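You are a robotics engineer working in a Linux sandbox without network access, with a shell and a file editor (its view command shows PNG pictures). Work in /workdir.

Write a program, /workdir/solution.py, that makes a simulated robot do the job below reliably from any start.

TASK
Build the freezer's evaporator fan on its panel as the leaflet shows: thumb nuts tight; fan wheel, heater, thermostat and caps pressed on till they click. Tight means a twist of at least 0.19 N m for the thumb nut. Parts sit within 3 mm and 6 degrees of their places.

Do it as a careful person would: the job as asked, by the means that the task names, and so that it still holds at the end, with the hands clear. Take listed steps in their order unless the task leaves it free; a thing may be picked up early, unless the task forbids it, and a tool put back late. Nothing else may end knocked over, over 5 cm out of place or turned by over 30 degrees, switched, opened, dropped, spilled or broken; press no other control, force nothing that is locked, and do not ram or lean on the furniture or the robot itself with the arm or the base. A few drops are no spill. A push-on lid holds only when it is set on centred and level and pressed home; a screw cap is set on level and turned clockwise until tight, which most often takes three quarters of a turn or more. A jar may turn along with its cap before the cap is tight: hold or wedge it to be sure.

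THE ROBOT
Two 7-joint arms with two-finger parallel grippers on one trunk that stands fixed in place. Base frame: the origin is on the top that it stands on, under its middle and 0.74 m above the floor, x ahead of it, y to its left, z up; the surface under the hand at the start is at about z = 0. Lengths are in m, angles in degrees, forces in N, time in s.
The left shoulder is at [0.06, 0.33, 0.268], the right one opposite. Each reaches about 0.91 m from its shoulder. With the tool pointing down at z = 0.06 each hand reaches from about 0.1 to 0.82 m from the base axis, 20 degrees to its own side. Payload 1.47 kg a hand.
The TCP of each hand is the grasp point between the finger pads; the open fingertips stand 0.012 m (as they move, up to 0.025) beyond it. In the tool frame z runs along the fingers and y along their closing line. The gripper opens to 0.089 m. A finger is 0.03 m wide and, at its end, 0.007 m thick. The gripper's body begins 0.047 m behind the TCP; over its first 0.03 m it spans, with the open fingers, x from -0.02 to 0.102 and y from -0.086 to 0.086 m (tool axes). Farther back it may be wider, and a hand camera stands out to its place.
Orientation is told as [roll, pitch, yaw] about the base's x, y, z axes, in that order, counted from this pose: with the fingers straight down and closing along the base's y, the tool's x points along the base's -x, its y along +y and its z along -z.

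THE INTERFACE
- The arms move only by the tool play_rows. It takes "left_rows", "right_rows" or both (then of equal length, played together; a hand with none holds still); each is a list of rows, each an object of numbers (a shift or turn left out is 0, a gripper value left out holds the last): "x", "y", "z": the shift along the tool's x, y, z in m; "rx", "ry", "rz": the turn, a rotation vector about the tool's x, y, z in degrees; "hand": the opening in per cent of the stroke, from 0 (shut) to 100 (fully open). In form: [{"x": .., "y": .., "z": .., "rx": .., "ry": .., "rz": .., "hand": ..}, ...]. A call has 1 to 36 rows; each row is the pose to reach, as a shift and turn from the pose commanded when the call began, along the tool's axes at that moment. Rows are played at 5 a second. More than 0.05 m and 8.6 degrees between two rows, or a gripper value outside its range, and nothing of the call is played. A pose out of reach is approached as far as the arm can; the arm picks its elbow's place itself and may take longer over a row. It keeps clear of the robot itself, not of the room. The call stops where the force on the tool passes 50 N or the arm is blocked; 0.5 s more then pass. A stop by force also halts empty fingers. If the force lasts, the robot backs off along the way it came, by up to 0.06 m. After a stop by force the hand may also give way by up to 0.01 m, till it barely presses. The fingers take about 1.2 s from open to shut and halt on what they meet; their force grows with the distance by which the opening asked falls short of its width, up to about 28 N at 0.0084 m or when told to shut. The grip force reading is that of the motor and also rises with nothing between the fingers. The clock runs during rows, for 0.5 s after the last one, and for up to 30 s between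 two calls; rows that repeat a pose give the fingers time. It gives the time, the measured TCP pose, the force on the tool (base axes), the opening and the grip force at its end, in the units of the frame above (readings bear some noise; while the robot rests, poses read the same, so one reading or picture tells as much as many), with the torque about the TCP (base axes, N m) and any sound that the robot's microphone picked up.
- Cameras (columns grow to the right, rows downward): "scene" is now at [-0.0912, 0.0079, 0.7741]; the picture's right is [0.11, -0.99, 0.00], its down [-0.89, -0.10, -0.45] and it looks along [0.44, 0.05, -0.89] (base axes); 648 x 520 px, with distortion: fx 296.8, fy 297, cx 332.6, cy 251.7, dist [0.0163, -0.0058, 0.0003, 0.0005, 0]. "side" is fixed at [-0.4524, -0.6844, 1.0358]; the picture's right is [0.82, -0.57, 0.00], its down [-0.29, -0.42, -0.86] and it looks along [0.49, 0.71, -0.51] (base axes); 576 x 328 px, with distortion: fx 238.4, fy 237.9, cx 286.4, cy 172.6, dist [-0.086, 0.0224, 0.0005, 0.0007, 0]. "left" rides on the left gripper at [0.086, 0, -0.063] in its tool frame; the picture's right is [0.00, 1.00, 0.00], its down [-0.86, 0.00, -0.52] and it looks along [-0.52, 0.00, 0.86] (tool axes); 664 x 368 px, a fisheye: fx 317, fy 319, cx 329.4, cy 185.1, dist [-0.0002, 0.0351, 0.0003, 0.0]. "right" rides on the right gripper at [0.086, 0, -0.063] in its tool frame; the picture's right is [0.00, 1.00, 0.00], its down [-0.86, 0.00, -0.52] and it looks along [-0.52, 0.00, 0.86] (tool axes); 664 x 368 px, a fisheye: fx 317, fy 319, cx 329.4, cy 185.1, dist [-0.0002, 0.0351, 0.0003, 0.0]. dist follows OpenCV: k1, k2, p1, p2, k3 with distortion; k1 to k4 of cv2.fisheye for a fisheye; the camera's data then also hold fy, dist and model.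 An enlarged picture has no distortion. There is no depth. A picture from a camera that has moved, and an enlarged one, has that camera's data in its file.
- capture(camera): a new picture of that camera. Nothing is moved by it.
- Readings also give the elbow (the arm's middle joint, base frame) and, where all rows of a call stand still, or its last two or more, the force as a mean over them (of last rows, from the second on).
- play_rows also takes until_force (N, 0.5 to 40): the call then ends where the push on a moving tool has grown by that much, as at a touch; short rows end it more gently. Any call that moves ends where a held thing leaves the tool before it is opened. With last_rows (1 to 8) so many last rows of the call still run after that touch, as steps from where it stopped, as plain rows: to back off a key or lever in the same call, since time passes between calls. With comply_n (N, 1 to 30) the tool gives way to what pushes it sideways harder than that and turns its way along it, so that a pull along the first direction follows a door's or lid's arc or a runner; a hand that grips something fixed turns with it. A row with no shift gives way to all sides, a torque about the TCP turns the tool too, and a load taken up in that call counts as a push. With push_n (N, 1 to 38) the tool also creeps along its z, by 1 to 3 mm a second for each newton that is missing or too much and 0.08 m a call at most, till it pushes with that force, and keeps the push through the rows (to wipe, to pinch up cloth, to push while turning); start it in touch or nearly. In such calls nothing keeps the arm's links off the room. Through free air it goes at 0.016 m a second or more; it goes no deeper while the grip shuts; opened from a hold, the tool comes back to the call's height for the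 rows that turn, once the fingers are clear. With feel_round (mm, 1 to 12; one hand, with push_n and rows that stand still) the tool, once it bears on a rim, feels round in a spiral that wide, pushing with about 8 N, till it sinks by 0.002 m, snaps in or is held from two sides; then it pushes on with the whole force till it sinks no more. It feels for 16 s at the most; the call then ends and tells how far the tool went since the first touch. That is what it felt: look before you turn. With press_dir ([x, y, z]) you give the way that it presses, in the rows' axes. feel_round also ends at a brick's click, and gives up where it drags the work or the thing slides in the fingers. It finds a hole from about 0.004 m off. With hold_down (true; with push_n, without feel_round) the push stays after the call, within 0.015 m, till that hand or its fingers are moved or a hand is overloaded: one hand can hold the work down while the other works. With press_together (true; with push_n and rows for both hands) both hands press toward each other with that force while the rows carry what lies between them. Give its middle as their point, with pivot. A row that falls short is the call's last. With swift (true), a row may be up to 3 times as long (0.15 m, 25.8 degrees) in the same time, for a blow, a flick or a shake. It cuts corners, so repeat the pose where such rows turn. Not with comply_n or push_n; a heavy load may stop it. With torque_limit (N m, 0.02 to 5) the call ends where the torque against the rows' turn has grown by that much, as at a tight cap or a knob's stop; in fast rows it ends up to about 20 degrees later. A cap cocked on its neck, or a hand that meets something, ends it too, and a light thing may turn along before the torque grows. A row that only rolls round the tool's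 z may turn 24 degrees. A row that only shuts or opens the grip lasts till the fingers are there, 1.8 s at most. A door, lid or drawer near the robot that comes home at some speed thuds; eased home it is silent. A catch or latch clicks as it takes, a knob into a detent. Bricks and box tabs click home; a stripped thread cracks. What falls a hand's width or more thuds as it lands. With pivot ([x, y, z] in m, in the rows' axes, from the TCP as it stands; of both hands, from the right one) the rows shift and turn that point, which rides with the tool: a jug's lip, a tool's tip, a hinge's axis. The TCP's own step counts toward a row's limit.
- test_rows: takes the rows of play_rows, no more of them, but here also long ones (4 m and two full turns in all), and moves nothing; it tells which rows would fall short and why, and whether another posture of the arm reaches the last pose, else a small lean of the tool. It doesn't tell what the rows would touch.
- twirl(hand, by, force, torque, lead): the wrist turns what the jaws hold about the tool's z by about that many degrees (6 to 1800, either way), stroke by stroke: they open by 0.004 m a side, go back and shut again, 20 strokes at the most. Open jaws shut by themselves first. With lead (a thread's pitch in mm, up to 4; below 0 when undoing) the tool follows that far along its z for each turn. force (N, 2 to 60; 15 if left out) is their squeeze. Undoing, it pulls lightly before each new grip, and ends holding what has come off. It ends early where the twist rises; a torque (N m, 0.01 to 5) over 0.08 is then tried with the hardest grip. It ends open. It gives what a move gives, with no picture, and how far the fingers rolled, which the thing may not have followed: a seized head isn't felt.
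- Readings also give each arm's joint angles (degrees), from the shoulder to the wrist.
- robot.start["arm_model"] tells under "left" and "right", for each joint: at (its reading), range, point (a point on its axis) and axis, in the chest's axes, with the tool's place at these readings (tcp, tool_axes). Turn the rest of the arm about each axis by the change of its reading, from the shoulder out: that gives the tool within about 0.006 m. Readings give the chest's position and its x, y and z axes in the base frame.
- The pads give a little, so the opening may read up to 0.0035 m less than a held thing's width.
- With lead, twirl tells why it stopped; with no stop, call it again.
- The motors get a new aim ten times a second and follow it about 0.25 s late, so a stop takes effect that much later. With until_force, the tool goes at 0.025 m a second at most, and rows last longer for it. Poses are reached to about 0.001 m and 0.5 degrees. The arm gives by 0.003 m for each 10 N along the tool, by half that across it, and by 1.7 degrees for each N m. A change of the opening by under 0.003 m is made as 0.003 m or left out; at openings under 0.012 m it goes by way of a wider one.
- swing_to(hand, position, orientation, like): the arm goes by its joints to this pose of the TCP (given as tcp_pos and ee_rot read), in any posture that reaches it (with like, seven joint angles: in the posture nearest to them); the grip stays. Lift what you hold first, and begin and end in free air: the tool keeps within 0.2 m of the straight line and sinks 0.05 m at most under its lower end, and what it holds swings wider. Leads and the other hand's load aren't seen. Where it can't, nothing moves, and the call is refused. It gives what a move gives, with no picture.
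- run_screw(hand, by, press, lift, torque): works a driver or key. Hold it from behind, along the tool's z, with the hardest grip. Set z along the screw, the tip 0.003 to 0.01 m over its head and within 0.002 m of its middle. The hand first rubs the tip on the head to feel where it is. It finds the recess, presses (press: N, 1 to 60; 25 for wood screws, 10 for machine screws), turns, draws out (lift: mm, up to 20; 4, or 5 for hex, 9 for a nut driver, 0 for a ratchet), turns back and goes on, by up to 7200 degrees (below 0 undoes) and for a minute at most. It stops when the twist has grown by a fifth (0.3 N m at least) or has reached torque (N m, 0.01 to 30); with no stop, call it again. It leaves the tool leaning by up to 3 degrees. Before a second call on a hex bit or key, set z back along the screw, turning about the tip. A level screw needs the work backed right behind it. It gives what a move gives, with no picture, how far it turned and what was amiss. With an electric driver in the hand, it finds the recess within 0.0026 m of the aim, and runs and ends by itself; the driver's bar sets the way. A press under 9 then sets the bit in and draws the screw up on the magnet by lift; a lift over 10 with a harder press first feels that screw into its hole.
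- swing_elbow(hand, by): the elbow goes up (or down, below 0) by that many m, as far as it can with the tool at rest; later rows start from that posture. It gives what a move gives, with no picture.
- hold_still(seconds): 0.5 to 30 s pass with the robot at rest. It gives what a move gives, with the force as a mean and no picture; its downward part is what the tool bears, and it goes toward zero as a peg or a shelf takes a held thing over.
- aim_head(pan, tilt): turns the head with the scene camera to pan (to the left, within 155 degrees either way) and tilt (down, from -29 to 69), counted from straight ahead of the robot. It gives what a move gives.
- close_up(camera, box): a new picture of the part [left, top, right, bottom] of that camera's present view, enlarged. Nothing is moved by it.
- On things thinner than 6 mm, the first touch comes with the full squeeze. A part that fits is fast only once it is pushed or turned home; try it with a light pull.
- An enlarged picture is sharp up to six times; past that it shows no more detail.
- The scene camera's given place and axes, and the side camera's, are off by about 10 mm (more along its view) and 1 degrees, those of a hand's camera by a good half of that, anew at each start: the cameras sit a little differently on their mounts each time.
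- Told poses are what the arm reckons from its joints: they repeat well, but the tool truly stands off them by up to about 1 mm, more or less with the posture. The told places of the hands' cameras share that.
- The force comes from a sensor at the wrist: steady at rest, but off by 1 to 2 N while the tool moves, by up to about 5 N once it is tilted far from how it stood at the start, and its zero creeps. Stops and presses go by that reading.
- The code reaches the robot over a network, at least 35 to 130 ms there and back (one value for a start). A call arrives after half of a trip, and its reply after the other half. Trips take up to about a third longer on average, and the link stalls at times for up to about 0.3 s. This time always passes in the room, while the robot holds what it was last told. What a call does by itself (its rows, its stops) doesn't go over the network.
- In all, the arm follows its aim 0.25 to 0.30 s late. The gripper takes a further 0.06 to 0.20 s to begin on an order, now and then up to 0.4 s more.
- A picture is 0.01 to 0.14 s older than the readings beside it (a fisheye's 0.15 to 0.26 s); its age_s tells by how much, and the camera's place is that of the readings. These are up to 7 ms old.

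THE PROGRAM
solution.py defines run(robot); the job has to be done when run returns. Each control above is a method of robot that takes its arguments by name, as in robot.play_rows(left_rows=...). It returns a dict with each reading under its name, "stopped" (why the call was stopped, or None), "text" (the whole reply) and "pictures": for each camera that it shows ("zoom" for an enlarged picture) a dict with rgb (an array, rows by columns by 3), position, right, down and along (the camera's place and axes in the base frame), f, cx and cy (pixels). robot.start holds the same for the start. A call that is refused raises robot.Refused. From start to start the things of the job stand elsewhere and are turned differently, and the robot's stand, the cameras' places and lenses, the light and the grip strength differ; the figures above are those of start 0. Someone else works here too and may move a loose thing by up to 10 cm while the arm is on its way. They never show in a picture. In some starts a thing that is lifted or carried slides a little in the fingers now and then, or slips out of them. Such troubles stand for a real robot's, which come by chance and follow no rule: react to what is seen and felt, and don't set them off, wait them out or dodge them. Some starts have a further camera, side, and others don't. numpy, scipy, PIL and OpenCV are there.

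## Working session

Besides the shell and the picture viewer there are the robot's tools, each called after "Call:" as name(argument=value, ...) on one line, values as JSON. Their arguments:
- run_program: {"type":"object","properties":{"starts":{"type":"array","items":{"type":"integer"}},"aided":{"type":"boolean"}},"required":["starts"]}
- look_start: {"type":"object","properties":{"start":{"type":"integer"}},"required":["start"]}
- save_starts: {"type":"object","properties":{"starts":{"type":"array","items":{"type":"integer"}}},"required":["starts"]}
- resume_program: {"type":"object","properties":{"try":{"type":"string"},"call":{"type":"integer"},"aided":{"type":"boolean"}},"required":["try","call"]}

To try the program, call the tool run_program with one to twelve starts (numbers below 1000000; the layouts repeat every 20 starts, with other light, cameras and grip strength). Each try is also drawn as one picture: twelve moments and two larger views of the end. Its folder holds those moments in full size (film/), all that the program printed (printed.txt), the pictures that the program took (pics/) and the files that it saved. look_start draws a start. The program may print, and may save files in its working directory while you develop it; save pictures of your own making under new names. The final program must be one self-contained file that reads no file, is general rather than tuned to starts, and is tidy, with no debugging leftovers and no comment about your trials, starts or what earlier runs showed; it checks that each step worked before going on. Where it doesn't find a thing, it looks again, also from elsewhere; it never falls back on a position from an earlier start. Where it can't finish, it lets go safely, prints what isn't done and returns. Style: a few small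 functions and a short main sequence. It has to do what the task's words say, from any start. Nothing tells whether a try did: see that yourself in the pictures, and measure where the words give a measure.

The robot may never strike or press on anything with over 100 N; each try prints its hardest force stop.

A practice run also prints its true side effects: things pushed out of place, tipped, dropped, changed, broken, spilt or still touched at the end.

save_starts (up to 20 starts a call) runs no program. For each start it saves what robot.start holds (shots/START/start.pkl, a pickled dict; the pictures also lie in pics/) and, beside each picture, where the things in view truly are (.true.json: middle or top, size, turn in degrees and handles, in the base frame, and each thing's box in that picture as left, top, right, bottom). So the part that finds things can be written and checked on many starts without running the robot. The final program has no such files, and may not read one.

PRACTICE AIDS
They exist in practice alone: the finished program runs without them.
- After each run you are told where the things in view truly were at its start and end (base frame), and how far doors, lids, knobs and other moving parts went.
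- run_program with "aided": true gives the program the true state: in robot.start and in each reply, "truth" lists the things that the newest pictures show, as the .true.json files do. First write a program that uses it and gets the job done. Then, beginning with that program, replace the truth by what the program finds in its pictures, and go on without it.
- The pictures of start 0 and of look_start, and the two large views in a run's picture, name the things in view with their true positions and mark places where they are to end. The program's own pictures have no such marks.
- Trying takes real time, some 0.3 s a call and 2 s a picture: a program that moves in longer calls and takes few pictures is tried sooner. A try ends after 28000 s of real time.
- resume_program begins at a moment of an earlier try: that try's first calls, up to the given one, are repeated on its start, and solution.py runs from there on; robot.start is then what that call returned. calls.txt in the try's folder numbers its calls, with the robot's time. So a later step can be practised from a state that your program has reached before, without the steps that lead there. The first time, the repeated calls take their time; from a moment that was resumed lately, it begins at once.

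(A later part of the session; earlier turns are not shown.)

```bash
cd /workdir; cat src/d_hand.py src/e_bench.py
```

```text
# ---------------------------------------------------------------- the arms

CARRY = 245   # the TCP's height when it travels
DOWN = np.diag([-1.0, 1, -1, 1])   # the tool's axes with the fingers straight down
MOUNT = np.array([[0, -0.8562, -0.5166, 86], [1, 0, 0, 0], [0, -0.5166, 0.8562, -64], [0, 0, 0, 1]])
LINKS = [(0, 0, 0), (0, 0, 293), (52.5, 0, 0), (-77.4, 0, 342.5), (0, 0, 0), (-76, 0, 97), (0, 0, 149.8)]
WRIST_STAGES = [(0, 40), (50, 20), (100, 17), (145, 10), (160, -30)]
JOINT_RANGE = np.array([[-168, 168], [-109, 111], [-168, 168], [4, 176], [-168, 168], [-88, 171], [-168, 168]])


def finger_length(gap):
    """How far the fingertips stand beyond the TCP."""
    return np.sqrt(55 ** 2 - (gap / 2 - 9) ** 2) - 30


def gripper(gap):
    """The gripper's bulk in the tool frame."""
    g, tip = gap / 2, finger_length(gap)
    finger = [(-15, 15, g, g + thick, tip - upper, tip - lower)
              for lower, upper, thick in ((0, 10, 9), (10, 28, 15), (28, 44, 22), (44, 56, 29), (56, 100, max(41, 55 - g)))]
    other = [(x0, x1, -y1, -y0, z0, z1) for x0, x1, y0, y1, z0, z1 in finger]
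    body = [(-22, 22, -48, 48, -75, -48), (-50, 38, -45, 45, -125, -75), (38, 70, -12, 12, -100, -70), (70, 102, -14, 14, -85, -48)]
    return finger + other + body


def tool_pose(side, joints):
    T = pose((60, 330 * side, 268))
    for k, (angle, link) in enumerate(zip(joints, LINKS)):
        T = T @ pose(turn=(0, angle, 0) if k % 2 else (0, 0, -side * angle)) @ pose(link)
    return T @ upright(yaw=180)


def postures(side, T, flipped):
    """Joint angles that give the tool pose T, with the wrist on the shoulder's side of the tool or, flipped, beyond it."""
    def about_y(a):
        return pose(turn=(0, np.degrees(a), 0))[:3, :3]

    upper, fore = np.array([52.5, 0, 293]), np.array([-77.4, 0, 342.5])
    shoulder, axis = np.array([60, 330 * side, 268]), T[:3, 2]
    outward = (T[:3, 3] - shoulder) * (1, 1, 0)
    if flipped and np.linalg.norm(outward) > 300:
        return []
    outward = unit(outward - axis * (outward @ axis))
    offset = -0.866 * outward + 0.5 * side * np.cross(outward, axis) if flipped else outward
    span = T[:3, 3] - 246.8 * axis - 76 * offset - shoulder
    bend = (span @ span - upper @ upper - fore @ fore) / (2 * np.linalg.norm(upper) * np.linalg.norm(fore))
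    q4 = np.arccos(np.clip(bend, -1, 1)) + np.arctan2(upper[0], upper[2]) - np.arctan2(fore[0], fore[2])
    local = about_y(-q4) @ upper + fore
    cosine = local[2] / np.hypot(span @ axis, span @ offset)
    if max(abs(bend), abs(cosine)) >= 1:
        return []
    found, R6 = [], np.c_[-offset, np.cross(offset, axis), axis]
    for elbow in SIDES:
        a = np.arctan2(span @ offset, span @ axis) + elbow * np.arccos(cosine)
        forearm = np.cos(a) * axis + np.sin(a) * offset
        normal = (span - local[2] * forearm) / local[0]
        R4 = np.c_[normal, np.cross(forearm, normal), forearm]
        R3, M, N = R4 @ about_y(-q4), R4.T @ R6, R6.T @ T[:3, :3]
        for s in SIDES:
            q = np.degrees([np.arctan2(s * R3[1, 2], s * R3[0, 2]), s * np.arccos(np.clip(R3[2, 2], -1, 1)),
                            np.arctan2(s * R3[2, 1], -s * R3[2, 0]), q4, np.arctan2(-M[0, 1], M[1, 1]),
                            np.arctan2(-M[2, 0], M[2, 2]), np.arctan2(-N[1, 0], -N[0, 0])])
            q[::2] *= -side
            if np.all(q > JOINT_RANGE[:, 0]) and np.all(q < JOINT_RANGE[:, 1]):
                found.append(q)
    return sorted(found, key=lambda q: abs(q[2]))


class Hand:
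    """One arm with its gripper and camera."""

    def __init__(self, robot, name):
        self.robot, self.name, self.side = robot, name, 1 if name == "left" else -1
        self.reply, self.mount = robot.start, MOUNT
        self.part = self.held = None   # what it holds, and that part's pose in the tool frame
        self.aim, self.parked = self.pose, False   # the pose that was last commanded
        self.bias, self.outline, self.origin, self.clicked = np.eye(4), 0, None, False

    def call(self, control, **arguments):
        """Runs a control; returns why it was stopped, or None."""
        self.reply = getattr(self.robot, control)(**arguments)
        self.clicked |= "snap" in self.reply["text"] or "click" in self.reply["text"]
        return self.reply["stopped"]

    def read(self, key):
        return np.array(self.reply[f"{self.name}_{key}"])

    @property
    def pose(self):
        turn = Rotation.from_euler("xyz", self.read("ee_rot"), degrees=True)
        return pose(1000 * self.read("tcp_pos"), turn.as_rotvec(degrees=True)) @ DOWN

    @property
    def gap(self):
        return 1000 * float(self.read("finger_gap"))

    @property
    def flipped(self):
        return abs(self.read("joint angles")[4]) > 100

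    def reach(self, T):
        """How far a pose is from this arm's shoulder, seen from above."""
        return np.hypot(T[0, 3] - 60, T[1, 3] - 330 * self.side)

    def rows(self, goal, step=40.0):
        way = as_vector(inverse(self.aim) @ goal)
        n = min(35, int(max(np.linalg.norm(way[:3]) / step, np.linalg.norm(way[3:5]) / 6, abs(way[5]) / 6)) + 1)
        way[:3] /= 1000
        rows = [dict(zip(("x", "y", "z", "rx", "ry", "rz"), (way * min(k, n) / n).tolist())) for k in range(1, n + 2)]
        return {f"{self.name}_rows": rows}

    def move(self, goal, step=40.0, **options):
        stopped = self.call("play_rows", **self.rows(goal, step), **options)
        self.aim = self.pose if stopped else goal
        return stopped

    def lift(self, by, step=40.0, **options):
        return self.move(raised(self.aim, by), step, **options)

    def work(self, control, **arguments):
        """Runs a control that moves the tool by itself; returns the whole reply."""
        self.call(control, **arguments)
        self.aim = self.pose
        return self.reply["text"]

    def can_move(self, goal):
        return "short" not in self.robot.test_rows(**self.rows(goal))["text"]

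    def open(self, gap):
        for _ in range(3):
            if not self.call("play_rows", **{f"{self.name}_rows": [{"hand": min(100.0, gap / 0.889)}]}):
                return
            self.aim = self.pose

    def swing_to(self, goal, joints):
        turn = Rotation.from_matrix((goal @ DOWN)[:3, :3]).as_euler("xyz", degrees=True)
        try:
            self.call("swing_to", hand=self.name, position=(goal[:3, 3] / 1000).tolist(), orientation=turn.tolist(),
                      like=[float(q) for q in joints])
        except self.robot.Refused:
            return False
        self.aim, self.parked = goal if apart(self.pose, goal) < 2 else self.pose, False
        return apart(self.pose, goal) < 5

    def change_sides(self):
        """Takes the wrist to the tool's other side, with the arm drawn in and the hand raised."""
        for roll, pitch in WRIST_STAGES[::-1 if self.flipped else 1]:
            joints = (0, -60, 0, 150, roll, pitch, 0)
            self.swing_to(tool_pose(self.side, joints), joints)

    def swing(self, goal, flipped=False):
        """Goes to a pose through free air; tells whether it got there."""
        options = postures(self.side, goal, flipped)
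        if options and flipped != self.flipped:
            self.change_sides()
        if not options or flipped != self.flipped:
            return False
        return self.swing_to(goal, options[0]) or self.can_move(goal) and not self.move(goal)

    def look(self, middle=None, size=None):
        """An enlarged picture of so many mm round a point, or of as much as one takes in."""
        time.sleep(0.2)
        camera, centre, half = self.pose @ self.mount, np.array([329.4, 185.1]), 184
        if middle is not None:
            p = moved(inverse(camera), middle)
            centre = centre + 318 * np.arctan2(np.hypot(*p[:2]), p[2]) * unit(p[:2])
            half = np.clip(318 * np.arctan(size / 2 / np.linalg.norm(p)), 50, 184)
        centre = np.clip(centre, half, np.array([664, 368]) - half)
        box = [int(v) for v in np.r_[centre - half, centre + half]]
        picture = self.robot.close_up(camera=self.name, box=box)["pictures"]["zoom"]
        gap = max(self.gap, self.part.width) if self.part else self.gap
        return View(picture, camera, [(Shape(bulk=gripper(gap)[:10]), self.pose)])


# ---------------------------------------------------------------- finding things

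TRAY = 4   # the height of the trays' floors
TILES = np.array([(x, y) for x in range(100, 600, 90) for y in range(-630, 700, 90)])
LOOKOUTS = [(330, 330, 90), (330, -230, 270), (330, 460, 90), (330, -110, 270), (330, 200, 90), (330, -360, 270),
            (420, 330, 180), (420, -260, 180), (300, 420, 270), (300, -330, 90), (330, 60, 90), (330, 60, 270)]


class Trouble(Exception):
    """The job can't go on."""


class Setback(Trouble):
    """This go at a step has failed."""


@dataclass(eq=False)
class Thing:
    part: Part
    pose: np.ndarray
    tries: int = 0


class Bench:
    """What is known of the work: the panel's pose, the steps done, and the loose parts."""

    def __init__(self):
        self.panel, self.done, self.loose = None, [], []

    def mounted(self):
        return [(step.part.shape, self.panel @ step.seat) for step in self.done]

    def solids(self, but=None):
        loose = [(thing.part.shape, thing.pose) for thing in self.loose if thing is not but]
        return [(PANEL, self.panel)] + self.mounted() + loose

    def missing(self):
        """The kinds of parts of which fewer are known than are still needed."""
        needed = [step.part for step in STEPS[len(self.done):]]
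        known = [thing.part for thing in self.loose]
        return [part for part in dict.fromkeys(needed) if known.count(part) < needed.count(part)]


def level(T):
    return upright(*T[:2, 3], 0, yaw_of(T))


def fit_panel(view, bench, start, rough, others=()):
    """The panel's pose in a picture, or None if it isn't near start."""
    def others_at(T):
        return [(step.part.shape, T @ step.seat) for step in bench.done] + list(others)

    if rough:
        start = fit([view], PANEL, level(start), (8, 8, rough, 0.5, 0.5, 3), 6, others_at(start)).pose
    found = fit([view], PANEL_DETAILS, start, (1.5, 1.5, 1, 0.25, 0.25, 0.5), 1.5, others_at(start), raised(start, 80))
    return found.pose if found.share > 0.45 and found.count > 80 else None


def search_panel(view, bench, middle, radius, others=()):
    mounted = [(step.part.shape, step.seat) for step in bench.done]
    for _, start in search(view, PANEL, np.eye(4), middle, radius, range(0, 360, 3), 4, mounted):
        found = fit_panel(view, bench, start, 4, others)
        if found is not None:
            return found


def hover(hand, x, y, z=CARRY, prefer=180):
    """Brings the hand over a place, with its camera turned about the way that is preferred."""
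    yaws = sorted(range(0, 360, 15), key=lambda yaw: abs(wrapped(yaw - prefer)))
    return any(hand.swing(upright(x, y, z, yaw) @ DOWN) for yaw in yaws)


def find_panel(hand, bench):
    for x, y, yaw in ((310, 70, 90), (310, 70, 270), (310, 170, 180), (310, -30, 180), (400, 70, 90), (240, 70, 270)):
        if hover(hand, x, y, 320, yaw):
            found = search_panel(hand.look(), bench, (x, y), 220)
            if found is not None:
                bench.panel = found
                return
    raise Trouble("the panel was not found")


def calibrate(hand, bench):
    """Finds how the camera sits on the hand, from pictures of the panel while the wrist turns."""
    x, y = bench.panel[:2, 3]
    outward = np.degrees(np.arctan2(y - 330 * hand.side, x - 60))
    seen = []
    for turn in (45, 135, 225, 315):
        goal = upright(x, y, CARRY, outward + turn) @ DOWN
        hand.move(goal) if seen else hand.swing(goal)
        view = hand.look()
        found = fit_panel(view, bench, bench.panel, 4)
        found = search_panel(view, bench, (x, y), 130) if found is None else found
        if found is not None:
            seen.append((hand.pose, inverse(view.camera) @ found))
    if len(seen) < 3:
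        raise Trouble("the panel could not be measured")

    def errors(v):
        panel, mount = level(bench.panel) @ pose((*v[6:8], 0), v[8:]), pose(v[:3], v[3:6]) @ MOUNT
        wrong = [as_vector(inverse(panel @ upright(z=80)) @ tool @ mount @ T @ upright(z=80)) for tool, T in seen]
        return np.r_[(np.array(wrong) / (0.2, 0.2, 0.3, 0.08, 0.08, 0.08)).ravel(), v[:6] / (5, 5, 5, 0.6, 0.6, 0.6)]

    best = least_squares(errors, np.zeros(11), loss="soft_l1").x
    hand.mount = pose(best[:3], best[3:6]) @ MOUNT
    bench.panel = level(bench.panel @ upright(*best[6:8], 0, best[10]))


def has_colour(view, part, T):
    radius, height = part.patch
    a = np.arange(12) * np.pi / 6
    return COLOURS[part.colour](*view.colour(moved(T, np.c_[radius * np.cos(a), radius * np.sin(a), 0 * a + height])))


def share_in_sight(view, part, T, others):
    """How much of a part's outline the picture would show."""
    eye = moved(inverse(T), view.camera[:3, 3])
    points = part.shape.edges(eye, 3)[0]
    return view.shows(moved(T, points[~part.shape.hides(points, eye, -0.2)]), others).mean()


def fit_part(views, part, starts, slack, reach, others, frame=None):
    """The best fit of a part from any of these starts; slack leaves out the turn about its axis."""
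    if part is NUT:
        starts = [start @ upright(yaw=turn) for start in starts for turn in (0, 10, 20)]
    turn = 170 / part.size if part.period else 0.01
    return max((fit(views, part.shape, start, (*slack, turn), reach, others, frame) for start in starts), key=lambda f: f.share)


def fit_loose(view, part, start, others, slack=3.0, least=0.55):
    """The pose of a loose part near start, or None if the picture doesn't show it there."""
    found = fit_part([view], part, [start], (slack, slack, 1.5, 0.1, 0.1), slack, others)
    if found.share > least and found.count > 15 and has_colour(view, part, found.pose):
        return found.pose


def overlaps(part, T, solids):
    points = part.shape.edges(np.array([0, 0, 500.0]), 4)[0]
    points = moved(T, np.vstack([points] + [points * (0.5, 0.5, 0) + (0, 0, z) for z in (1, 2.5, 4)]))
    return any(shape.distances(moved(inverse(place), points)).min() < -1.2 for shape, place in solids)


def survey(hand, bench):
    """Brings the list of loose parts up to date with what the hand's camera sees."""
    view, middle = hand.look(), hand.pose[:2, 3]
    for thing in list(bench.loose):
        others = bench.solids(but=thing)
        if np.hypot(*(thing.pose[:2, 3] - middle)) < 150 and share_in_sight(view, thing.part, thing.pose, others) > 0.6:
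            found = fit_loose(view, thing.part, thing.pose, others)
            if found is None:
                bench.loose.remove(thing)
            else:
                thing.pose = found
    pixels = view.project(np.c_[TILES, np.zeros(len(TILES))])[0] / view.rgb.shape[1::-1]
    tiles = TILES[(np.abs(pixels - 0.5) < 0.6).all(1) & (np.hypot(*(TILES - middle).T) < 230)]
    for part in sorted(bench.missing(), key=lambda part: -part.size):
        cell = 3 if part.size > 40 else 1.5
        yaws = np.arange(0, part.period or 1, 110 * cell / part.size)
        guesses = [guess for tile in tiles for guess in search(view, part.shape, upright(z=TRAY + part.rest), tile, 46, yaws, cell)]
        for score, start in sorted(guesses, key=lambda guess: -guess[0])[:12]:
            if part in bench.missing() and score > 0.3 and not overlaps(part, start, bench.solids()):
                found = fit_loose(view, part, start, bench.solids(), least=0.65)
                if found is not None and not overlaps(part, found, bench.solids()):
                    if share_in_sight(view, part, found, bench.solids()) > 0.6:
                        bench.loose.append(Thing(part, found))
```

```bash
cd /workdir; cat src/f_work.py src/g_main.py
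```

```text
# ---------------------------------------------------------------- choosing a way to hold

ROBOT = Shape(bulk=[(60, 330, 62, 0, 350), (60, -330, 62, 0, 350), (-100, 100, -35, 35, 0, 800)])
LEAFLET = Shape(bulk=[(0, 200, -230, 230, -50, 450)])
OPENING = 11   # how much wider than a part the jaws stand to take it or to let it go


def obstacles(bench, but=None):
    """What a hand must keep off. The leaflet leans back somewhere behind the panel."""
    corners = moved(bench.panel, [(x, y, 0) for x in PLATE[:2] for y in PLATE[2:4]])
    leaflet = pose((max(500, corners[:, 0].max() + 15), corners[:, 1].mean(), 0), (0, 15, 0))
    return bench.solids(but) + [(ROBOT, np.eye(4)), (LEAFLET, leaflet)]


def crowding(T, gap, solids):
    """A cost that grows as the gripper's underside comes close to things."""
    underside = [(x, y, z1) for x0, x1, y0, y1, _, z1 in gripper(gap)
                 for x in np.linspace(x0, x1, int(x1 - x0) // 4 + 2) for y in np.linspace(y0, y1, int(y1 - y0) // 4 + 2)]
    points = moved(T, underside)
    distances = np.concatenate([shape.distances(moved(inverse(place), points)) for shape, place in solids])
    return 100 * np.exp(-np.maximum(distances, -6) / 2).sum()


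def overhead(T):
    return raised(T, CARRY - T[2, 3])


def arrive(hand, goals, gap, solids, dislike=lambda T: 0):
    """Brings the hand over the best of these poses, in a posture in which it can go down to it; returns which."""
    options = []
    for k, goal in enumerate(goals):
        cost = crowding(goal, gap, solids) + dislike(goal) + 2 * (180 - tilt_of(goal))
        for flipped in (False, True):
            joints = [postures(hand.side, T, flipped) for T in (goal, overhead(goal))]
            if all(joints):
                strain = 12 * (joints[0][0][6] / 170) ** 4 + 5 * flipped + 20 * (flipped != hand.flipped)
                options.append((cost + strain, k, flipped))
    for _, k, flipped in sorted(options)[:30]:
        if hand.swing(overhead(goals[k]), flipped) and hand.can_move(goals[k]):
            return k
    raise Setback("the arm can't get there")


def grips(part, leans):
    """Poses of the tool that hold a part, in the part's frame."""
    turns = range(0, 360, 15) if part.round_grip else (part.across, part.across + 180)
    return [pose(part.tips) @ upright(z=15 * abs(np.sin(np.radians(lean))), yaw=turn) @ pose(turn=(0, lean, 0))
            @ upright(z=finger_length(part.width)) @ DOWN for turn in turns for lean in leans]


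# ---------------------------------------------------------------- the part in the hand

def look_at(hand, part, T, margin, aside=0):
    middle = moved(T, (0, 0, part.patch[1] / 2)) + aside * hand.pose[:3, 1]
    return hand.look(middle, 2 * (max(part.size, part.patch[1] / 2) + margin))


def fit_held(hand, bench, margin=8, slides=((0, 0, 0),)):
    """The held part's fit, in the tool frame, begun from where these slides (x, z, turn) would have left it."""
    part, tips = hand.part, upright(z=finger_length(hand.part.width) - 5)
    views = [look_at(hand, part, hand.pose @ hand.held, margin, aside) for aside in ((-50, 50) if part.size > 80 else (0,))]
    starts = [hand.pose @ tips @ pose((x, 0, z), (0, turn, 0)) @ inverse(tips) @ hand.held for x, z, turn in slides]
    found = fit_part(views, part, starts, (2, 0.7, 2, 0.5, 2), 1.5, bench.solids(), hand.pose @ tips)
    return found._replace(pose=inverse(hand.pose) @ found.pose)


def gauge_held(hand, bench):
    """A squeezed part looks smaller, so farther off. Its height, known while it still stands, tells by how much."""
    found = fit_held(hand, bench)
    middle = np.array([0, 0, hand.part.patch[1] / 2])
    sight = moved(found.pose, middle) - hand.mount[:3, 3]
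    hand.bias = pose(sight * (moved(hand.held, middle) - moved(found.pose, middle))[2] / sight[2])
    hand.held, hand.outline = hand.bias @ found.pose, found.share * found.count


def measure_held(hand, bench):
    """Measures how the part sits between the fingers."""
    found = fit_held(hand, bench)
    if found.share * found.count < 0.75 * hand.outline:
        slides = [(x, z, turn) for x in range(-6, 7, 3) for z in range(-9, 10, 3) for turn in (-10, 0, 10)]
        wider = fit_held(hand, bench, 18, slides)
        found = wider if wider.share > found.share + 0.08 else found
    if found.share < 0.45 or hand.gap < hand.part.width - 4:
        hand.part = None
        raise Setback("the part slipped out of the fingers")
    hand.held = hand.bias @ found.pose


def take(hand, bench, thing):
    """Picks a loose part up."""
    part, gap = thing.part, thing.part.width + OPENING
    options = grips(part, (0, -12) if hand.reach(thing.pose) < 150 and part is not NUT else (0,))
    grip = options[arrive(hand, [thing.pose @ option for option in options], gap, obstacles(bench, thing))]
    planned = crowding(thing.pose @ grip, gap, obstacles(bench, thing))
    survey(hand, bench)
    if thing not in bench.loose or crowding(thing.pose @ grip, gap, obstacles(bench, thing)) > 2 * planned + 20:
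        raise Setback("things no longer lie as they did")
    hand.open(gap)
    hand.move(raised(thing.pose @ grip, 40))
    found = fit_loose(look_at(hand, part, thing.pose, 15), part, thing.pose, bench.solids(but=thing))
    bench.loose.remove(thing)
    if found is None or hand.move(found @ grip, 5, until_force=6):
        raise Setback("the fingers did not get to the part")
    hand.open(part.squeeze)
    if abs(hand.gap - part.width) > 4:
        hand.open(gap)
        raise Setback("the fingers missed the part")
    hand.part, hand.held, hand.clicked = part, inverse(hand.pose) @ found, False
    hand.origin = found if found[2, 3] < 15 else hand.origin
    gauge_held(hand, bench)
    hand.lift(20, 8)
    withdraw(hand)


def withdraw(hand):
    if hand.aim[2, 3] < CARRY - 5:
        hand.move(overhead(hand.aim))


def let_go(hand, part):
    hand.open(part.width + OPENING)
    hand.part = None
    hand.lift(25, 10)


def put_back(hand, bench):
    """Sets the held part down where it was taken."""
    part = hand.part
    places = [hand.origin @ upright(yaw=turn) for turn in range(0, 360, part.period or 15)]
    place = places[arrive(hand, [T @ inverse(hand.held) for T in places], part.width + OPENING, obstacles(bench))]
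    hand.move(raised(place, 25) @ inverse(hand.held))
    measure_held(hand, bench)
    hand.move(raised(place, -1) @ inverse(hand.held), 2, until_force=4)
    let_go(hand, part)
    bench.loose.append(Thing(part, place))
    withdraw(hand)


# ---------------------------------------------------------------- putting it on

NUDGES = [(0, 0), (0, 0)] + [(r * np.cos(a), r * np.sin(a)) for r in (0.9, 1.7) for a in np.radians((0, 180, 60, 240, 120, 300))]


def measure_panel(hand, bench, rough=0):
    view, held = hand.look(), [(hand.part.shape, hand.pose @ hand.held)] if hand.part else []
    found = fit_panel(view, bench, bench.panel, rough, held)
    if found is None:
        found = search_panel(view, bench, bench.panel[:2, 3], 130, held)
    if found is None:
        raise Setback("the panel is not where it was")
    bench.panel = found


def height(hand, bench):
    """The held part's height in the panel's frame."""
    return (inverse(bench.panel) @ hand.pose @ hand.held)[2, 3]


def over_seat(hand, bench, seat, z):
    """The tool's pose that has the held part at this height over a seat."""
    return bench.panel @ raised(seat, z - seat[2, 3]) @ inverse(hand.held)


def line_up(hand, bench, step):
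    """Brings the held part just over its seat; returns the seat, turned as the part is."""
    def facing_away(T):
        return 4 * (1 + unit(moved(bench.panel, (20, 0, 0)) - T[:3, 3]) @ T[:3, 0])

    seats = [step.seat @ upright(yaw=turn) for turn in range(0, 360, step.part.period or 15)]
    goals = [over_seat(hand, bench, seat, seat[2, 3]) for seat in seats]
    seat = seats[arrive(hand, goals, step.part.width + OPENING, obstacles(bench), facing_away)]
    top = max(step.entry, step.shaft)
    for rough, z, pace in ((1.5, top + 28, 40), (0, top + 5, 8)):
        measure_held(hand, bench)
        measure_panel(hand, bench, rough)
        hand.move(over_seat(hand, bench, seat, z), pace)
    if step.shaft:
        hand.move(over_seat(hand, bench, seat, step.entry + 4), 3, until_force=5)
    return seat


def push_home(hand):
    """Pushes harder and harder till the part clicks."""
    for force in (12, 20, 28, 36):
        if not hand.clicked:
            hand.lift(-6 - 0.4 * force, 0.8, until_force=force)
    return hand.clicked


def slide_on(hand, bench, step, seat):
    """Lowers the held part onto its seat, trying round about it where the part is blocked."""
    low = seat[2, 3]
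    for nudge in NUDGES:
        measure_held(hand, bench)
        measure_panel(hand, bench)
        aim = upright(*nudge) @ seat
        for z, pace in ((step.entry + 1.5, 1), (max(step.entry - 4, low - 1), 0.8), (low + 3, 2.5), (low - 1.5, 0.8)):
            if z < height(hand, bench) and hand.move(over_seat(hand, bench, aim, z), pace, until_force=6):
                break
        if step.hold == "thread" or step.hold == "click" and push_home(hand):
            return
        if step.part.squeeze:
            measure_held(hand, bench)
        if step.hold == "nothing" and height(hand, bench) < low + 2:
            return
        hand.move(over_seat(hand, bench, aim, step.entry + 4), 4)
    raise Setback("the part does not go on")


def measure_seated(hand, bench, step, seat, heights=(0, 3, 6)):
    """The part's pose against its seat, looked for at these heights over it."""
    measure_panel(hand, bench)
    starts = [bench.panel @ raised(seat, z) for z in heights]
    view = look_at(hand, step.part, starts[0], 10 + max(heights) / 2)
    found = fit_part([view], step.part, starts, (1, 1, 2, 2, 2), 1.5, bench.solids())
    if found.share < 0.45 or found.count < 30:
        raise Setback("the part is not on its seat")
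    return inverse(bench.panel @ seat) @ found.pose


def sits_right(off):
    return np.hypot(*off[:2, 3]) < 2.5 and off[2, 3] < 2.2 and tilt_of(off) < 4


def tighten(hand, bench, step, seat):
    """Runs a nut down its stud and tightens it on the strap."""
    tight = 0
    for _ in range(10):
        hand.work("twirl", hand=hand.name, by=720, force=15, torque=0.28, lead=1.5)
        hand.part, stopped = None, hand.reply["stopped"] or ""
        off = measure_seated(hand, bench, step, seat, range(0, 13, 2))
        tight = tight + 1 if "torque" in stopped and sits_right(off) else 0
        if tight == 2:
            return
        turn = yaw_of(inverse(bench.panel @ seat) @ hand.pose @ DOWN)
        hand.move(bench.panel @ seat @ upright(z=off[2, 3] + NUT.tips[2] + finger_length(NUT.width), yaw=turn) @ DOWN, 3)
    raise Trouble("a thumb nut does not get tight")


def put_on(hand, bench, step):
    """Puts the held part on, makes it fast, and sees that it sits right."""
    seat = line_up(hand, bench, step)
    slide_on(hand, bench, step, seat)
    if step.hold == "thread":
        tighten(hand, bench, step, seat)
    let_go(hand, step.part)
    off = measure_seated(hand, bench, step, seat)
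    if not sits_right(off):
        bench.loose.append(Thing(step.part, bench.panel @ seat @ off))
        raise Setback("the part sits askew")
    bench.done.append(step)
    withdraw(hand)


# ---------------------------------------------------------------- the job

def park(hand):
    if not hand.parked:
        withdraw(hand)
        hand.parked = hover(hand, 240, 520 * hand.side, 300)


def call_up(hands, hand):
    """Gets the other arm out of this one's way."""
    park(next(other for other in hands if other is not hand))
    return hand


def get_ready(hands, bench):
    left, right = hands
    find_panel(call_up(hands, right), bench)
    for hand in (right, left):
        calibrate(call_up(hands, hand), bench)
        x, y, yaw = next(place for place in LOOKOUTS if place[1] * hand.side > 0)
        hover(hand, x, y, CARRY, yaw)
        survey(hand, bench)


def locate(hands, bench, part):
    """A loose part of this kind, the one that is easiest to get at; looks round till one is known."""
    def awkwardness(thing):
        solids = obstacles(bench, thing)
        return 30 * thing.tries + min(crowding(thing.pose @ grip, part.width + OPENING, solids) for grip in grips(part, (0,)))

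    for x, y, yaw in sorted(LOOKOUTS, key=lambda place: hands[place[1] < 100].parked):
        if any(thing.part is part for thing in bench.loose):
            return min((thing for thing in bench.loose if thing.part is part), key=awkwardness)
        if hover(call_up(hands, hands[y < 100]), x, y, CARRY, yaw):
            survey(hands[y < 100], bench)
    raise Trouble(f"no {part.name} was found")


def do_step(hands, bench, step):
    for _ in range(8):
        thing = locate(hands, bench, step.part)
        hand = call_up(hands, min(hands, key=lambda hand: max(hand.reach(thing.pose), hand.reach(bench.panel @ step.seat))))
        thing.tries += 1
        try:
            take(hand, bench, thing)
            return put_on(hand, bench, step)
        except Setback as setback:
            print(f"{step.part.name}: {setback}")
            clear(hand, bench)
    raise Trouble(f"the {step.part.name} could not be put on")


def clear(hand, bench):
    """Gets the hand up and empty."""
    withdraw(hand)
    if hand.part:
        try:
            put_back(hand, bench)
        except Setback:
            withdraw(hand)


def run(robot):
    hands, bench = [Hand(robot, "left"), Hand(robot, "right")], Bench()
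    try:
        get_ready(hands, bench)
        for step in STEPS:
            do_step(hands, bench, step)
        print("The fan is built.")
    except (Trouble, robot.Refused) as trouble:
        print(f"Stopped: {trouble}. Not put on:", ", ".join(step.part.name for step in STEPS[len(bench.done):]))
    for hand in hands:
        clear(hand, bench)
        park(hand)
```

```bash
cd /workdir; cat dev/debug.py dev/e9.py dev/mk.sh dev/res.py dev/lg.sh dev/lib.py dev/mont.py
```

```text
# ================================================================ development hooks
import re, pickle, base64, zlib, os
np.set_printoptions(precision=2, suppress=True, linewidth=220)
DBG = {"n": 0, "calls": 0, "pics": True, "last": None, "items": [], "t": 0}
_LOG = open("log.txt", "w", buffering=1)
def say(*a): print(f"[{DBG['calls']} {DBG['t']:.0f}s]", *a, file=_LOG)
def _name(shape):
    for k, v in globals().items():
        if v is shape or (isinstance(v, Part) and v.shape is shape): return k
    return "?"
def _flush():
    v = DBG["last"]
    if v is None or not DBG["pics"]: return
    im = np.ascontiguousarray(v.rgb[..., ::-1].astype(np.uint8)); raw = im.copy()
    for shape, T, others, share in DBG["items"]:
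        P, px, n = v.edges(shape, T, 5 * apart(v.camera, T) / v.lens[0, 0], others)
        if not len(P): continue
        off, st = v.nearest_edges(px, n, 2.5)
        for p, o, t in zip(px, off, st):
            cv2.circle(im, tuple(np.round(p * 16).astype(int)), 14, ((0, 255, 0) if share > .45 else (255, 200, 0)) if t > 0 and abs(o) < 1.3 else (0, 0, 255), -1, cv2.LINE_AA, 4)
    cv2.putText(im, v.tag, (5, 18), 0, .6, (0, 255, 255), 2)
    cv2.imwrite(f"v{v.tag}.jpg", im, [1, 88])
    pickle.dump(dict(png=cv2.imencode(".jpg", raw, [1, 97])[1], lens=v.lens, camera=v.camera, tool=v.tool, gap=v.gap, state=v.state), open(f"v{v.tag}.pkl", "wb"))
    DBG["last"], DBG["items"] = None, []
_look, _fit = Hand.look, fit
def look(self, *a, **k):
    _flush(); v = _look(self, *a, **k); DBG["n"] += 1
    v.tag, v.tool, v.gap, v.state = f"{DBG['calls']:04d}", self.pose, self.gap, dump_state(); DBG["last"] = v; return v
Hand.look = look
def fit(views, shape, start, slack, reach=3.0, others=(), frame=None):
    f = _fit(views, shape, start, slack, reach, others, frame)
    if views[-1] is DBG["last"]:
        DBG["items"] = [i for i in DBG["items"] if not (apart(i[1], f.pose) < 12 and (i[0] is shape or i[0] is PANEL))] + [(shape, f.pose, list(others), f.share)]
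    if DBG.get("fits", True) and shape is PANEL_DETAILS:
        sd = np.sqrt(np.diag(np.linalg.inv(f.information)))
        (_name(shape) in ("PANEL_DETAILS",) or apart(views[-1].camera, start) < 215) and say("   fit", _name(shape), f"{f.share:.2f}/{f.count}", as_vector(f.pose), "d", np.r_[f.pose[:3, 3] - start[:3, 3], as_vector(f.pose @ inverse(start))[3:]])
    return f
_fit_part = fit_part
def fit_part(views, part, starts, *a, **k):
    f = DBG['lastfit'] = _fit_part(views, part, starts, *a, **k); start = starts[len(starts) // 2 if len(starts) > 20 else 0]
    if views[-1] is DBG["last"]: DBG["items"] = [i for i in DBG["items"] if not (apart(i[1], f.pose) < 15 and i[0] is part.shape)] + [(part.shape, f.pose, list(a[2]), f.share)]
    if DBG.get("fits", True) and apart(views[-1].camera, start) < 215:
        say("   fit", part.name, f"{f.share:.2f}/{f.count}", as_vector(f.pose), "d", np.r_[f.pose[:3, 3] - start[:3, 3], as_vector(f.pose @ inverse(start))[3:]])
    return f
def _pack(v):
    if isinstance(v, Part): return ("PART", _name(v.shape))
    if isinstance(v, Thing): return ("THING", _pack(vars(v)))
    if isinstance(v, Step): return ("STEP", [i for i, s in enumerate(STEPS) if s is v][0])
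    if isinstance(v, list): return [_pack(x) for x in v]
    if isinstance(v, dict): return {k: _pack(x) for k, x in v.items() if k not in ("robot", "reply", "other")}
    return v
def _unpack(v):
    if isinstance(v, tuple) and len(v) == 2 and isinstance(v[0], str):
        return globals()[v[1]] if v[0] == "PART" else STEPS[v[1]] if v[0] == "STEP" else Thing(**_unpack(v[1]))
    if isinstance(v, list): return [_unpack(x) for x in v]
    if isinstance(v, dict): return {k: _unpack(x) for k, x in v.items()}
    return v
def dump_state():
    if "bench" not in DBG: return None
    return dict(bench=_pack(vars(DBG["bench"])), hands=[_pack(vars(h)) for h in DBG["hands"]], calls=DBG["calls"], done=len(DBG["bench"].done))
def load_state(s, b, hs):
    vars(b).update(_unpack(s["bench"]))
    for h, d in zip(hs, s["hands"]): vars(h).update(_unpack(d))
    DBG["calls"] = s["calls"]
def keep(name): pickle.dump(dump_state(), open(f"s_{name}.pkl", "wb"))
STATE = None
_hinit, _binit = Hand.__init__, Bench.__init__
def hinit(self, *a):
    _hinit(self, *a); DBG.setdefault("hands", []).append(self)
def binit(self, *a):
    _binit(self, *a); DBG["bench"] = self
Hand.__init__, Bench.__init__ = hinit, binit
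class Spy:
    def __init__(s, r): s.r, s.start, s.Refused = r, r.start, r.Refused
    def __getattr__(s, k):
        f = getattr(s.r, k)
        def g(**a):
            DBG["calls"] += 1
            try: r = f(**a)
            except s.r.Refused as e:
                say("REFUSED", k, {x: y for x, y in a.items() if "rows" not in x and x != "like"}, str(e)[:200]); raise
            DBG["t"] = r.get("time", DBG["t"])
            h = a.get("hand") or ("left" if "left_rows" in a else "right")
            extra = [l.split("; the commanded")[0].replace("the force on the tool changed by as much as was asked", "TOUCH") for l in r["text"].split("\n") if not re.match(r"(time|left_|right_|chest|head|left joints|right joints)", l)]
            if k == "test_rows":
                if "short" in r["text"]: say("test", r["text"][:200])
            elif k not in ("close_up", "capture") and (DBG.get("moves", True) or extra):
                say(k, h, {x: y for x, y in a.items() if "rows" not in x and x not in ("like", "hand", "position", "orientation")} or "", np.array(r[h + "_tcp_pos"]) * 1000, r[h + "_ee_rot"], "F", r[h + "_contact_force"], "gap", round(r[h + "_finger_gap"] * 1000, 1),
                    np.round(r[h + "_joint angles"]).astype(int) if k == "swing_to" else "", *extra)
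            return r
        return g

_run, _ready, _step, _seated, _print, _loose, _slide = run, get_ready, do_step, measure_seated, print, fit_loose, slide_on
def print(*a, **k):
    if "file" not in k: say("PRINT", *a); a = (f"[{DBG['calls']}]",) + a
    _print(*a, **k)
def get_ready(hands, bench):
    if STATE: return load_state(STATE, bench, hands)
    DBG["fits"] = False; _ready(hands, bench); DBG["fits"] = True
    say("mounts", [as_vector(h.mount @ inverse(MOUNT)) for h in hands], as_vector(bench.panel), [p.name for p in bench.missing()])
def do_step(hands, bench, step):
    k = [i for i, s in enumerate(STEPS) if s is step][0]
    if k < len(bench.done) or k >= LAST: return
    say("=====", k, step.part.name); keep(k); _step(hands, bench, step)
def measure_seated(hand, bench, step, seat, *a):
    off = _seated(hand, bench, step, seat, *a)
    c = (inverse(bench.panel @ seat) @ hand.pose)[:3, :3]
    say("SEATED", step.part.name, as_vector(off), "tool", c.T @ off[:3, 3]); return off
def slide_on(hand, bench, step, seat):
    try: _slide(hand, bench, step, seat)
    finally: hand.part and say("HEIGHT", step.part.name, round(height(hand, bench) - seat[2, 3], 2))
def fit_loose(view, part, start, others, slack=3.0, least=0.55):
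    T = _loose(view, part, start, others, slack, least)
    if T is not None and least > 0.6:
        f = DBG["lastfit"]; r, h = part.patch; a = np.arange(12) * np.pi / 6
        say("NEW", part.name, f"{f.share:.2f}/{f.count}", np.round(T[:3, 3], 1), view.colour(moved(T, np.c_[r * np.cos(a), r * np.sin(a), 0 * a + h])).round(), np.median(view.rgb).round())
    return T
LAST = 20
def run(robot):
    try: _run(Spy(robot))
    finally: _flush(); say("END", f"cpu {time.process_time():.0f}")
cd /workdir; cat src/[a-z]_*.py dev/debug.py "$@" > solution.py
import sys,pickle,base64,zlib,subprocess
f,*exp=sys.argv[1:]
s=pickle.load(open(f,'rb')); s=s.get('state',s)
subprocess.run(['sh','dev/mk.sh',*exp])
open('solution.py','a').write('\nSTATE = pickle.loads(zlib.decompress(base64.b64decode(%r)))\n'%base64.b64encode(zlib.compress(pickle.dumps(s))))
print('call',s['calls'],'done',s['done'])
#!/bin/sh
# lg.sh run from to : compact log between call numbers
awk -v a=$2 -v b=$3 '{n=substr($1,2)+0; if(n>=a&&n<=b) print}' /workdir/runs/$1/log.txt | sed 's/  */ /g; s/play_rows //; s/ [0-9]*s\]/]/; s/\[ /[/g; s/{.until_force.: \([0-9]*\)}/uf\1/; s/stopped in row \([0-9]*\) ([a-z]* hand):/r\1/; s/PANEL_DETAILS/P/; s/left //; s/right //' | cut -c1-${4:-150}
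import glob,pickle,os
for _f in sorted(glob.glob('/workdir/src/[a-z]_*.py')): exec(compile(open(_f).read(),_f,'exec'))
np.set_printoptions(precision=2,suppress=True,linewidth=200)
def told(p):
    T=np.eye(4); T[:3,:3]=Rotation.from_matrix(np.c_[p['right'],p['down'],p['along']]).as_matrix(); T[:3,3]=np.array(p['position'])*1000; return T
def toolpose(st,h):
    T=np.eye(4); T[:3,:3]=Rotation.from_euler('xyz',st[h+'_ee_rot'],degrees=True).as_matrix()@np.diag([-1.,1,-1]); T[:3,3]=np.array(st[h+'_tcp_pos'])*1000; return T
def draw(view,items,up=2,step=1.5,img=None):
    im=cv2.resize(view.rgb[...,::-1].astype(np.uint8),None,fx=up,fy=up,interpolation=cv2.INTER_CUBIC) if img is None else img
    for k,(s,T) in enumerate(items):
        P,px,n=view.edges(s,T,step,[it for j,it in enumerate(items) if j!=k])
        if not len(P): continue
        off,st=view.nearest_edges(px,n,2.5)
        for p,o,t in zip(px,off,st):
            cv2.circle(im,tuple(np.round(((p+.5)*up-.5)*16).astype(int)),12,(0,255,0) if t>0 and abs(o)<1.3 else (0,0,255),-1,cv2.LINE_AA,4)
    return im
def mont(out,ims,cols):
    ims=list(ims)
    while len(ims)%cols: ims.append(np.zeros_like(ims[0]))
    cv2.imwrite(out,np.vstack([np.hstack(ims[r:r+cols]) for r in range(0,len(ims),cols)]))
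def refine(model,th,free,V,Ts,slack,reaches=(3,2,1.5,1,.7,.5,.4,.4),others=lambda i:(),shared=False,stepmm=1.5,thprior=3.):
    """joint fit of model numbers and poses"""
    th=dict(th); Ts=[T.copy() for T in Ts]; T0=[T.copy() for T in Ts]; nf=len(free); nv=1 if shared else len(V)
    for reach in reaches:
        H=np.zeros((nf+6*nv,)*2); g=np.zeros(nf+6*nv); S=model(th); Sd=[model({**th,k:th[k]+1e-4}) for k in free]; hits=[]
        for i,(v,T) in enumerate(zip(V,Ts)):
            eye=moved(inverse(T),v.camera[:3,3]); P,Dn=S.edges(eye,stepmm)
            ok=~S.hides(P,eye,-.2); ok[ok]=v.shows(moved(T,P[ok]),others(i))
            X=moved(T,P[ok]); px,dep=v.project(X); al=unit(v.project(X+.1*Dn[ok]@T[:3,:3].T)[0]-px); n=np.c_[-al[:,1],al[:,0]]
            span=max(2.5,reach*v.lens[0,0]/np.median(dep)); off,st=v.nearest_edges(px,n,span)
            pull=np.array([((v.project(X+.01*a)[0]-px)*n).sum(1)/.01 for a in np.eye(3)]).T
            J=np.zeros((len(X),nf+6*nv)); o=nf+(0 if shared else 6*i)
            J[:,o:o+6]=np.c_[pull,np.radians(np.cross(X-T[:3,3],pull))]
            for k,s in enumerate(Sd):
                P2=s.edges(eye,stepmm)[0]
                if len(P2)==len(P): J[:,k]=(((P2-P)[ok]@T[:3,:3].T)*pull).sum(1)/1e-4
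            w=np.minimum(st/8,1)/(1+(off/(.35*span))**2)/(.6*span)**2
            H+=J.T@(J*w[:,None]); g+=J.T@(w*off); hits.append(((st>0)&(abs(off)<1.3)).mean())
        H[:nf,:nf]+=np.eye(nf)/thprior**2
        for i in range(nv):
            o=nf+6*i; pr=np.diag(1/np.square(np.array(slack,float))); H[o:o+6,o:o+6]+=pr
            g[o:o+6]-=pr@np.r_[Ts[i][:3,3]-T0[i][:3,3],as_vector(Ts[i]@inverse(T0[i]))[3:]]
        d=np.linalg.solve(H,g)
        for k,key in enumerate(free): th[key]+=d[k]
        for i in range(len(V)):
            o=nf+(0 if shared else 6*i); F=pose(Ts[i][:3,3]); Ts[i]=F@pose(d[o:o+3],d[o+3:o+6])@inverse(F)@Ts[i]
    sd=np.sqrt(np.diag(np.linalg.inv(H)))
    print(', '.join(f'{k}={th[k]:.2f}({s:.2f})' for k,s in zip(free,sd))); print('hits',np.round(hits,2))
    return th,Ts
_dbg=open('/workdir/dev/debug.py').read(); exec(_dbg[_dbg.index('def _unpack'):_dbg.index('def dump_state')])
def load(f):
    d=pickle.load(open(f,'rb')); L=d['lens']; st=d['state']
    b=Bench(); vars(b).update(_unpack(st['bench'])); hs=[_unpack(h) for h in st['hands']]
    h=min(hs,key=lambda h:apart(h['aim'],d['tool']))
    gap=max(d['gap'],h['part'].width) if h['part'] else d['gap']
    v=View(dict(rgb=cv2.imdecode(d['png'],1)[...,::-1],f=L[0,0],cx=L[0,2],cy=L[1,2]),d['camera'],[(Shape(bulk=gripper(gap)[:10]),d['tool'])])
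    v.tool,v.bench,v.hand,v.file,v.gap=d['tool'],b,h,f,d['gap']
    v.held=[(h['part'].shape,d['tool']@h['held'])] if h['part'] else []
    return v
def logged(runs,pat):
    import re
    out=[]
    for r in runs:
        for l in open(f'/workdir/runs/{r}/log.txt'):
            m=re.match(r'\[(\d+) \d+s\]\s+fit (%s) ([\d.]+)/(\d+) \[(.*?)\]'%pat,l)
            if m and os.path.exists(f'/workdir/runs/{r}/v{int(m[1]):04d}.pkl'):
                x=np.array(m[5].split(),float); out.append((f'/workdir/runs/{r}/v{int(m[1]):04d}.pkl',pose(x[:3],x[3:]),float(m[3])))
    return out
import sys,cv2,numpy as np
out,cols,*fs=sys.argv[1:]; cols=int(cols)
ims=[cv2.imread(f) for f in fs]
H=max(i.shape[0] for i in ims); W=max(i.shape[1] for i in ims)
ims=[cv2.copyMakeBorder(i,0,H-i.shape[0],0,W-i.shape[1],0) for i in ims]
while len(ims)%cols: ims.append(np.zeros_like(ims[0]))
cv2.imwrite(out,np.vstack([np.hstack(ims[r:r+cols]) for r in range(0,len(ims),cols)]))
```

```bash
cd /workdir; ls runs/024_start1 | head -30; wc runs/024_start*/printed.txt; head -c 5000 runs/024_start1/printed.txt
```

```text
calls.txt
film
film.png
log.txt
pics
printed.txt
s_0.pkl
s_1.pkl
s_2.pkl
s_3.pkl
solution.py
v0003.jpg
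v0003.pkl
v0005.jpg
v0005.pkl
v0007.jpg
v0007.pkl
v0009.jpg
v0009.pkl
v0011.jpg
v0011.pkl
v0013.jpg
v0013.pkl
v0016.jpg
v0016.pkl
v0018.jpg
v0018.pkl
v0020.jpg
v0020.pkl
v0022.jpg
   5   64  354 runs/024_start0/printed.txt
   2   37  219 runs/024_start1/printed.txt
   9  105  582 runs/024_start2/printed.txt
   4   56  319 runs/024_start4/printed.txt
  20  262 1474 total
[223] motor: the part does not go on
[255] Stopped: no motor was found. Not put on: motor, bush, strap, thumb nut, thumb nut, fan wheel, thermostat, heater, grommet, grommet, grommet, grommet, guard, cap, cap, cap, cap
```

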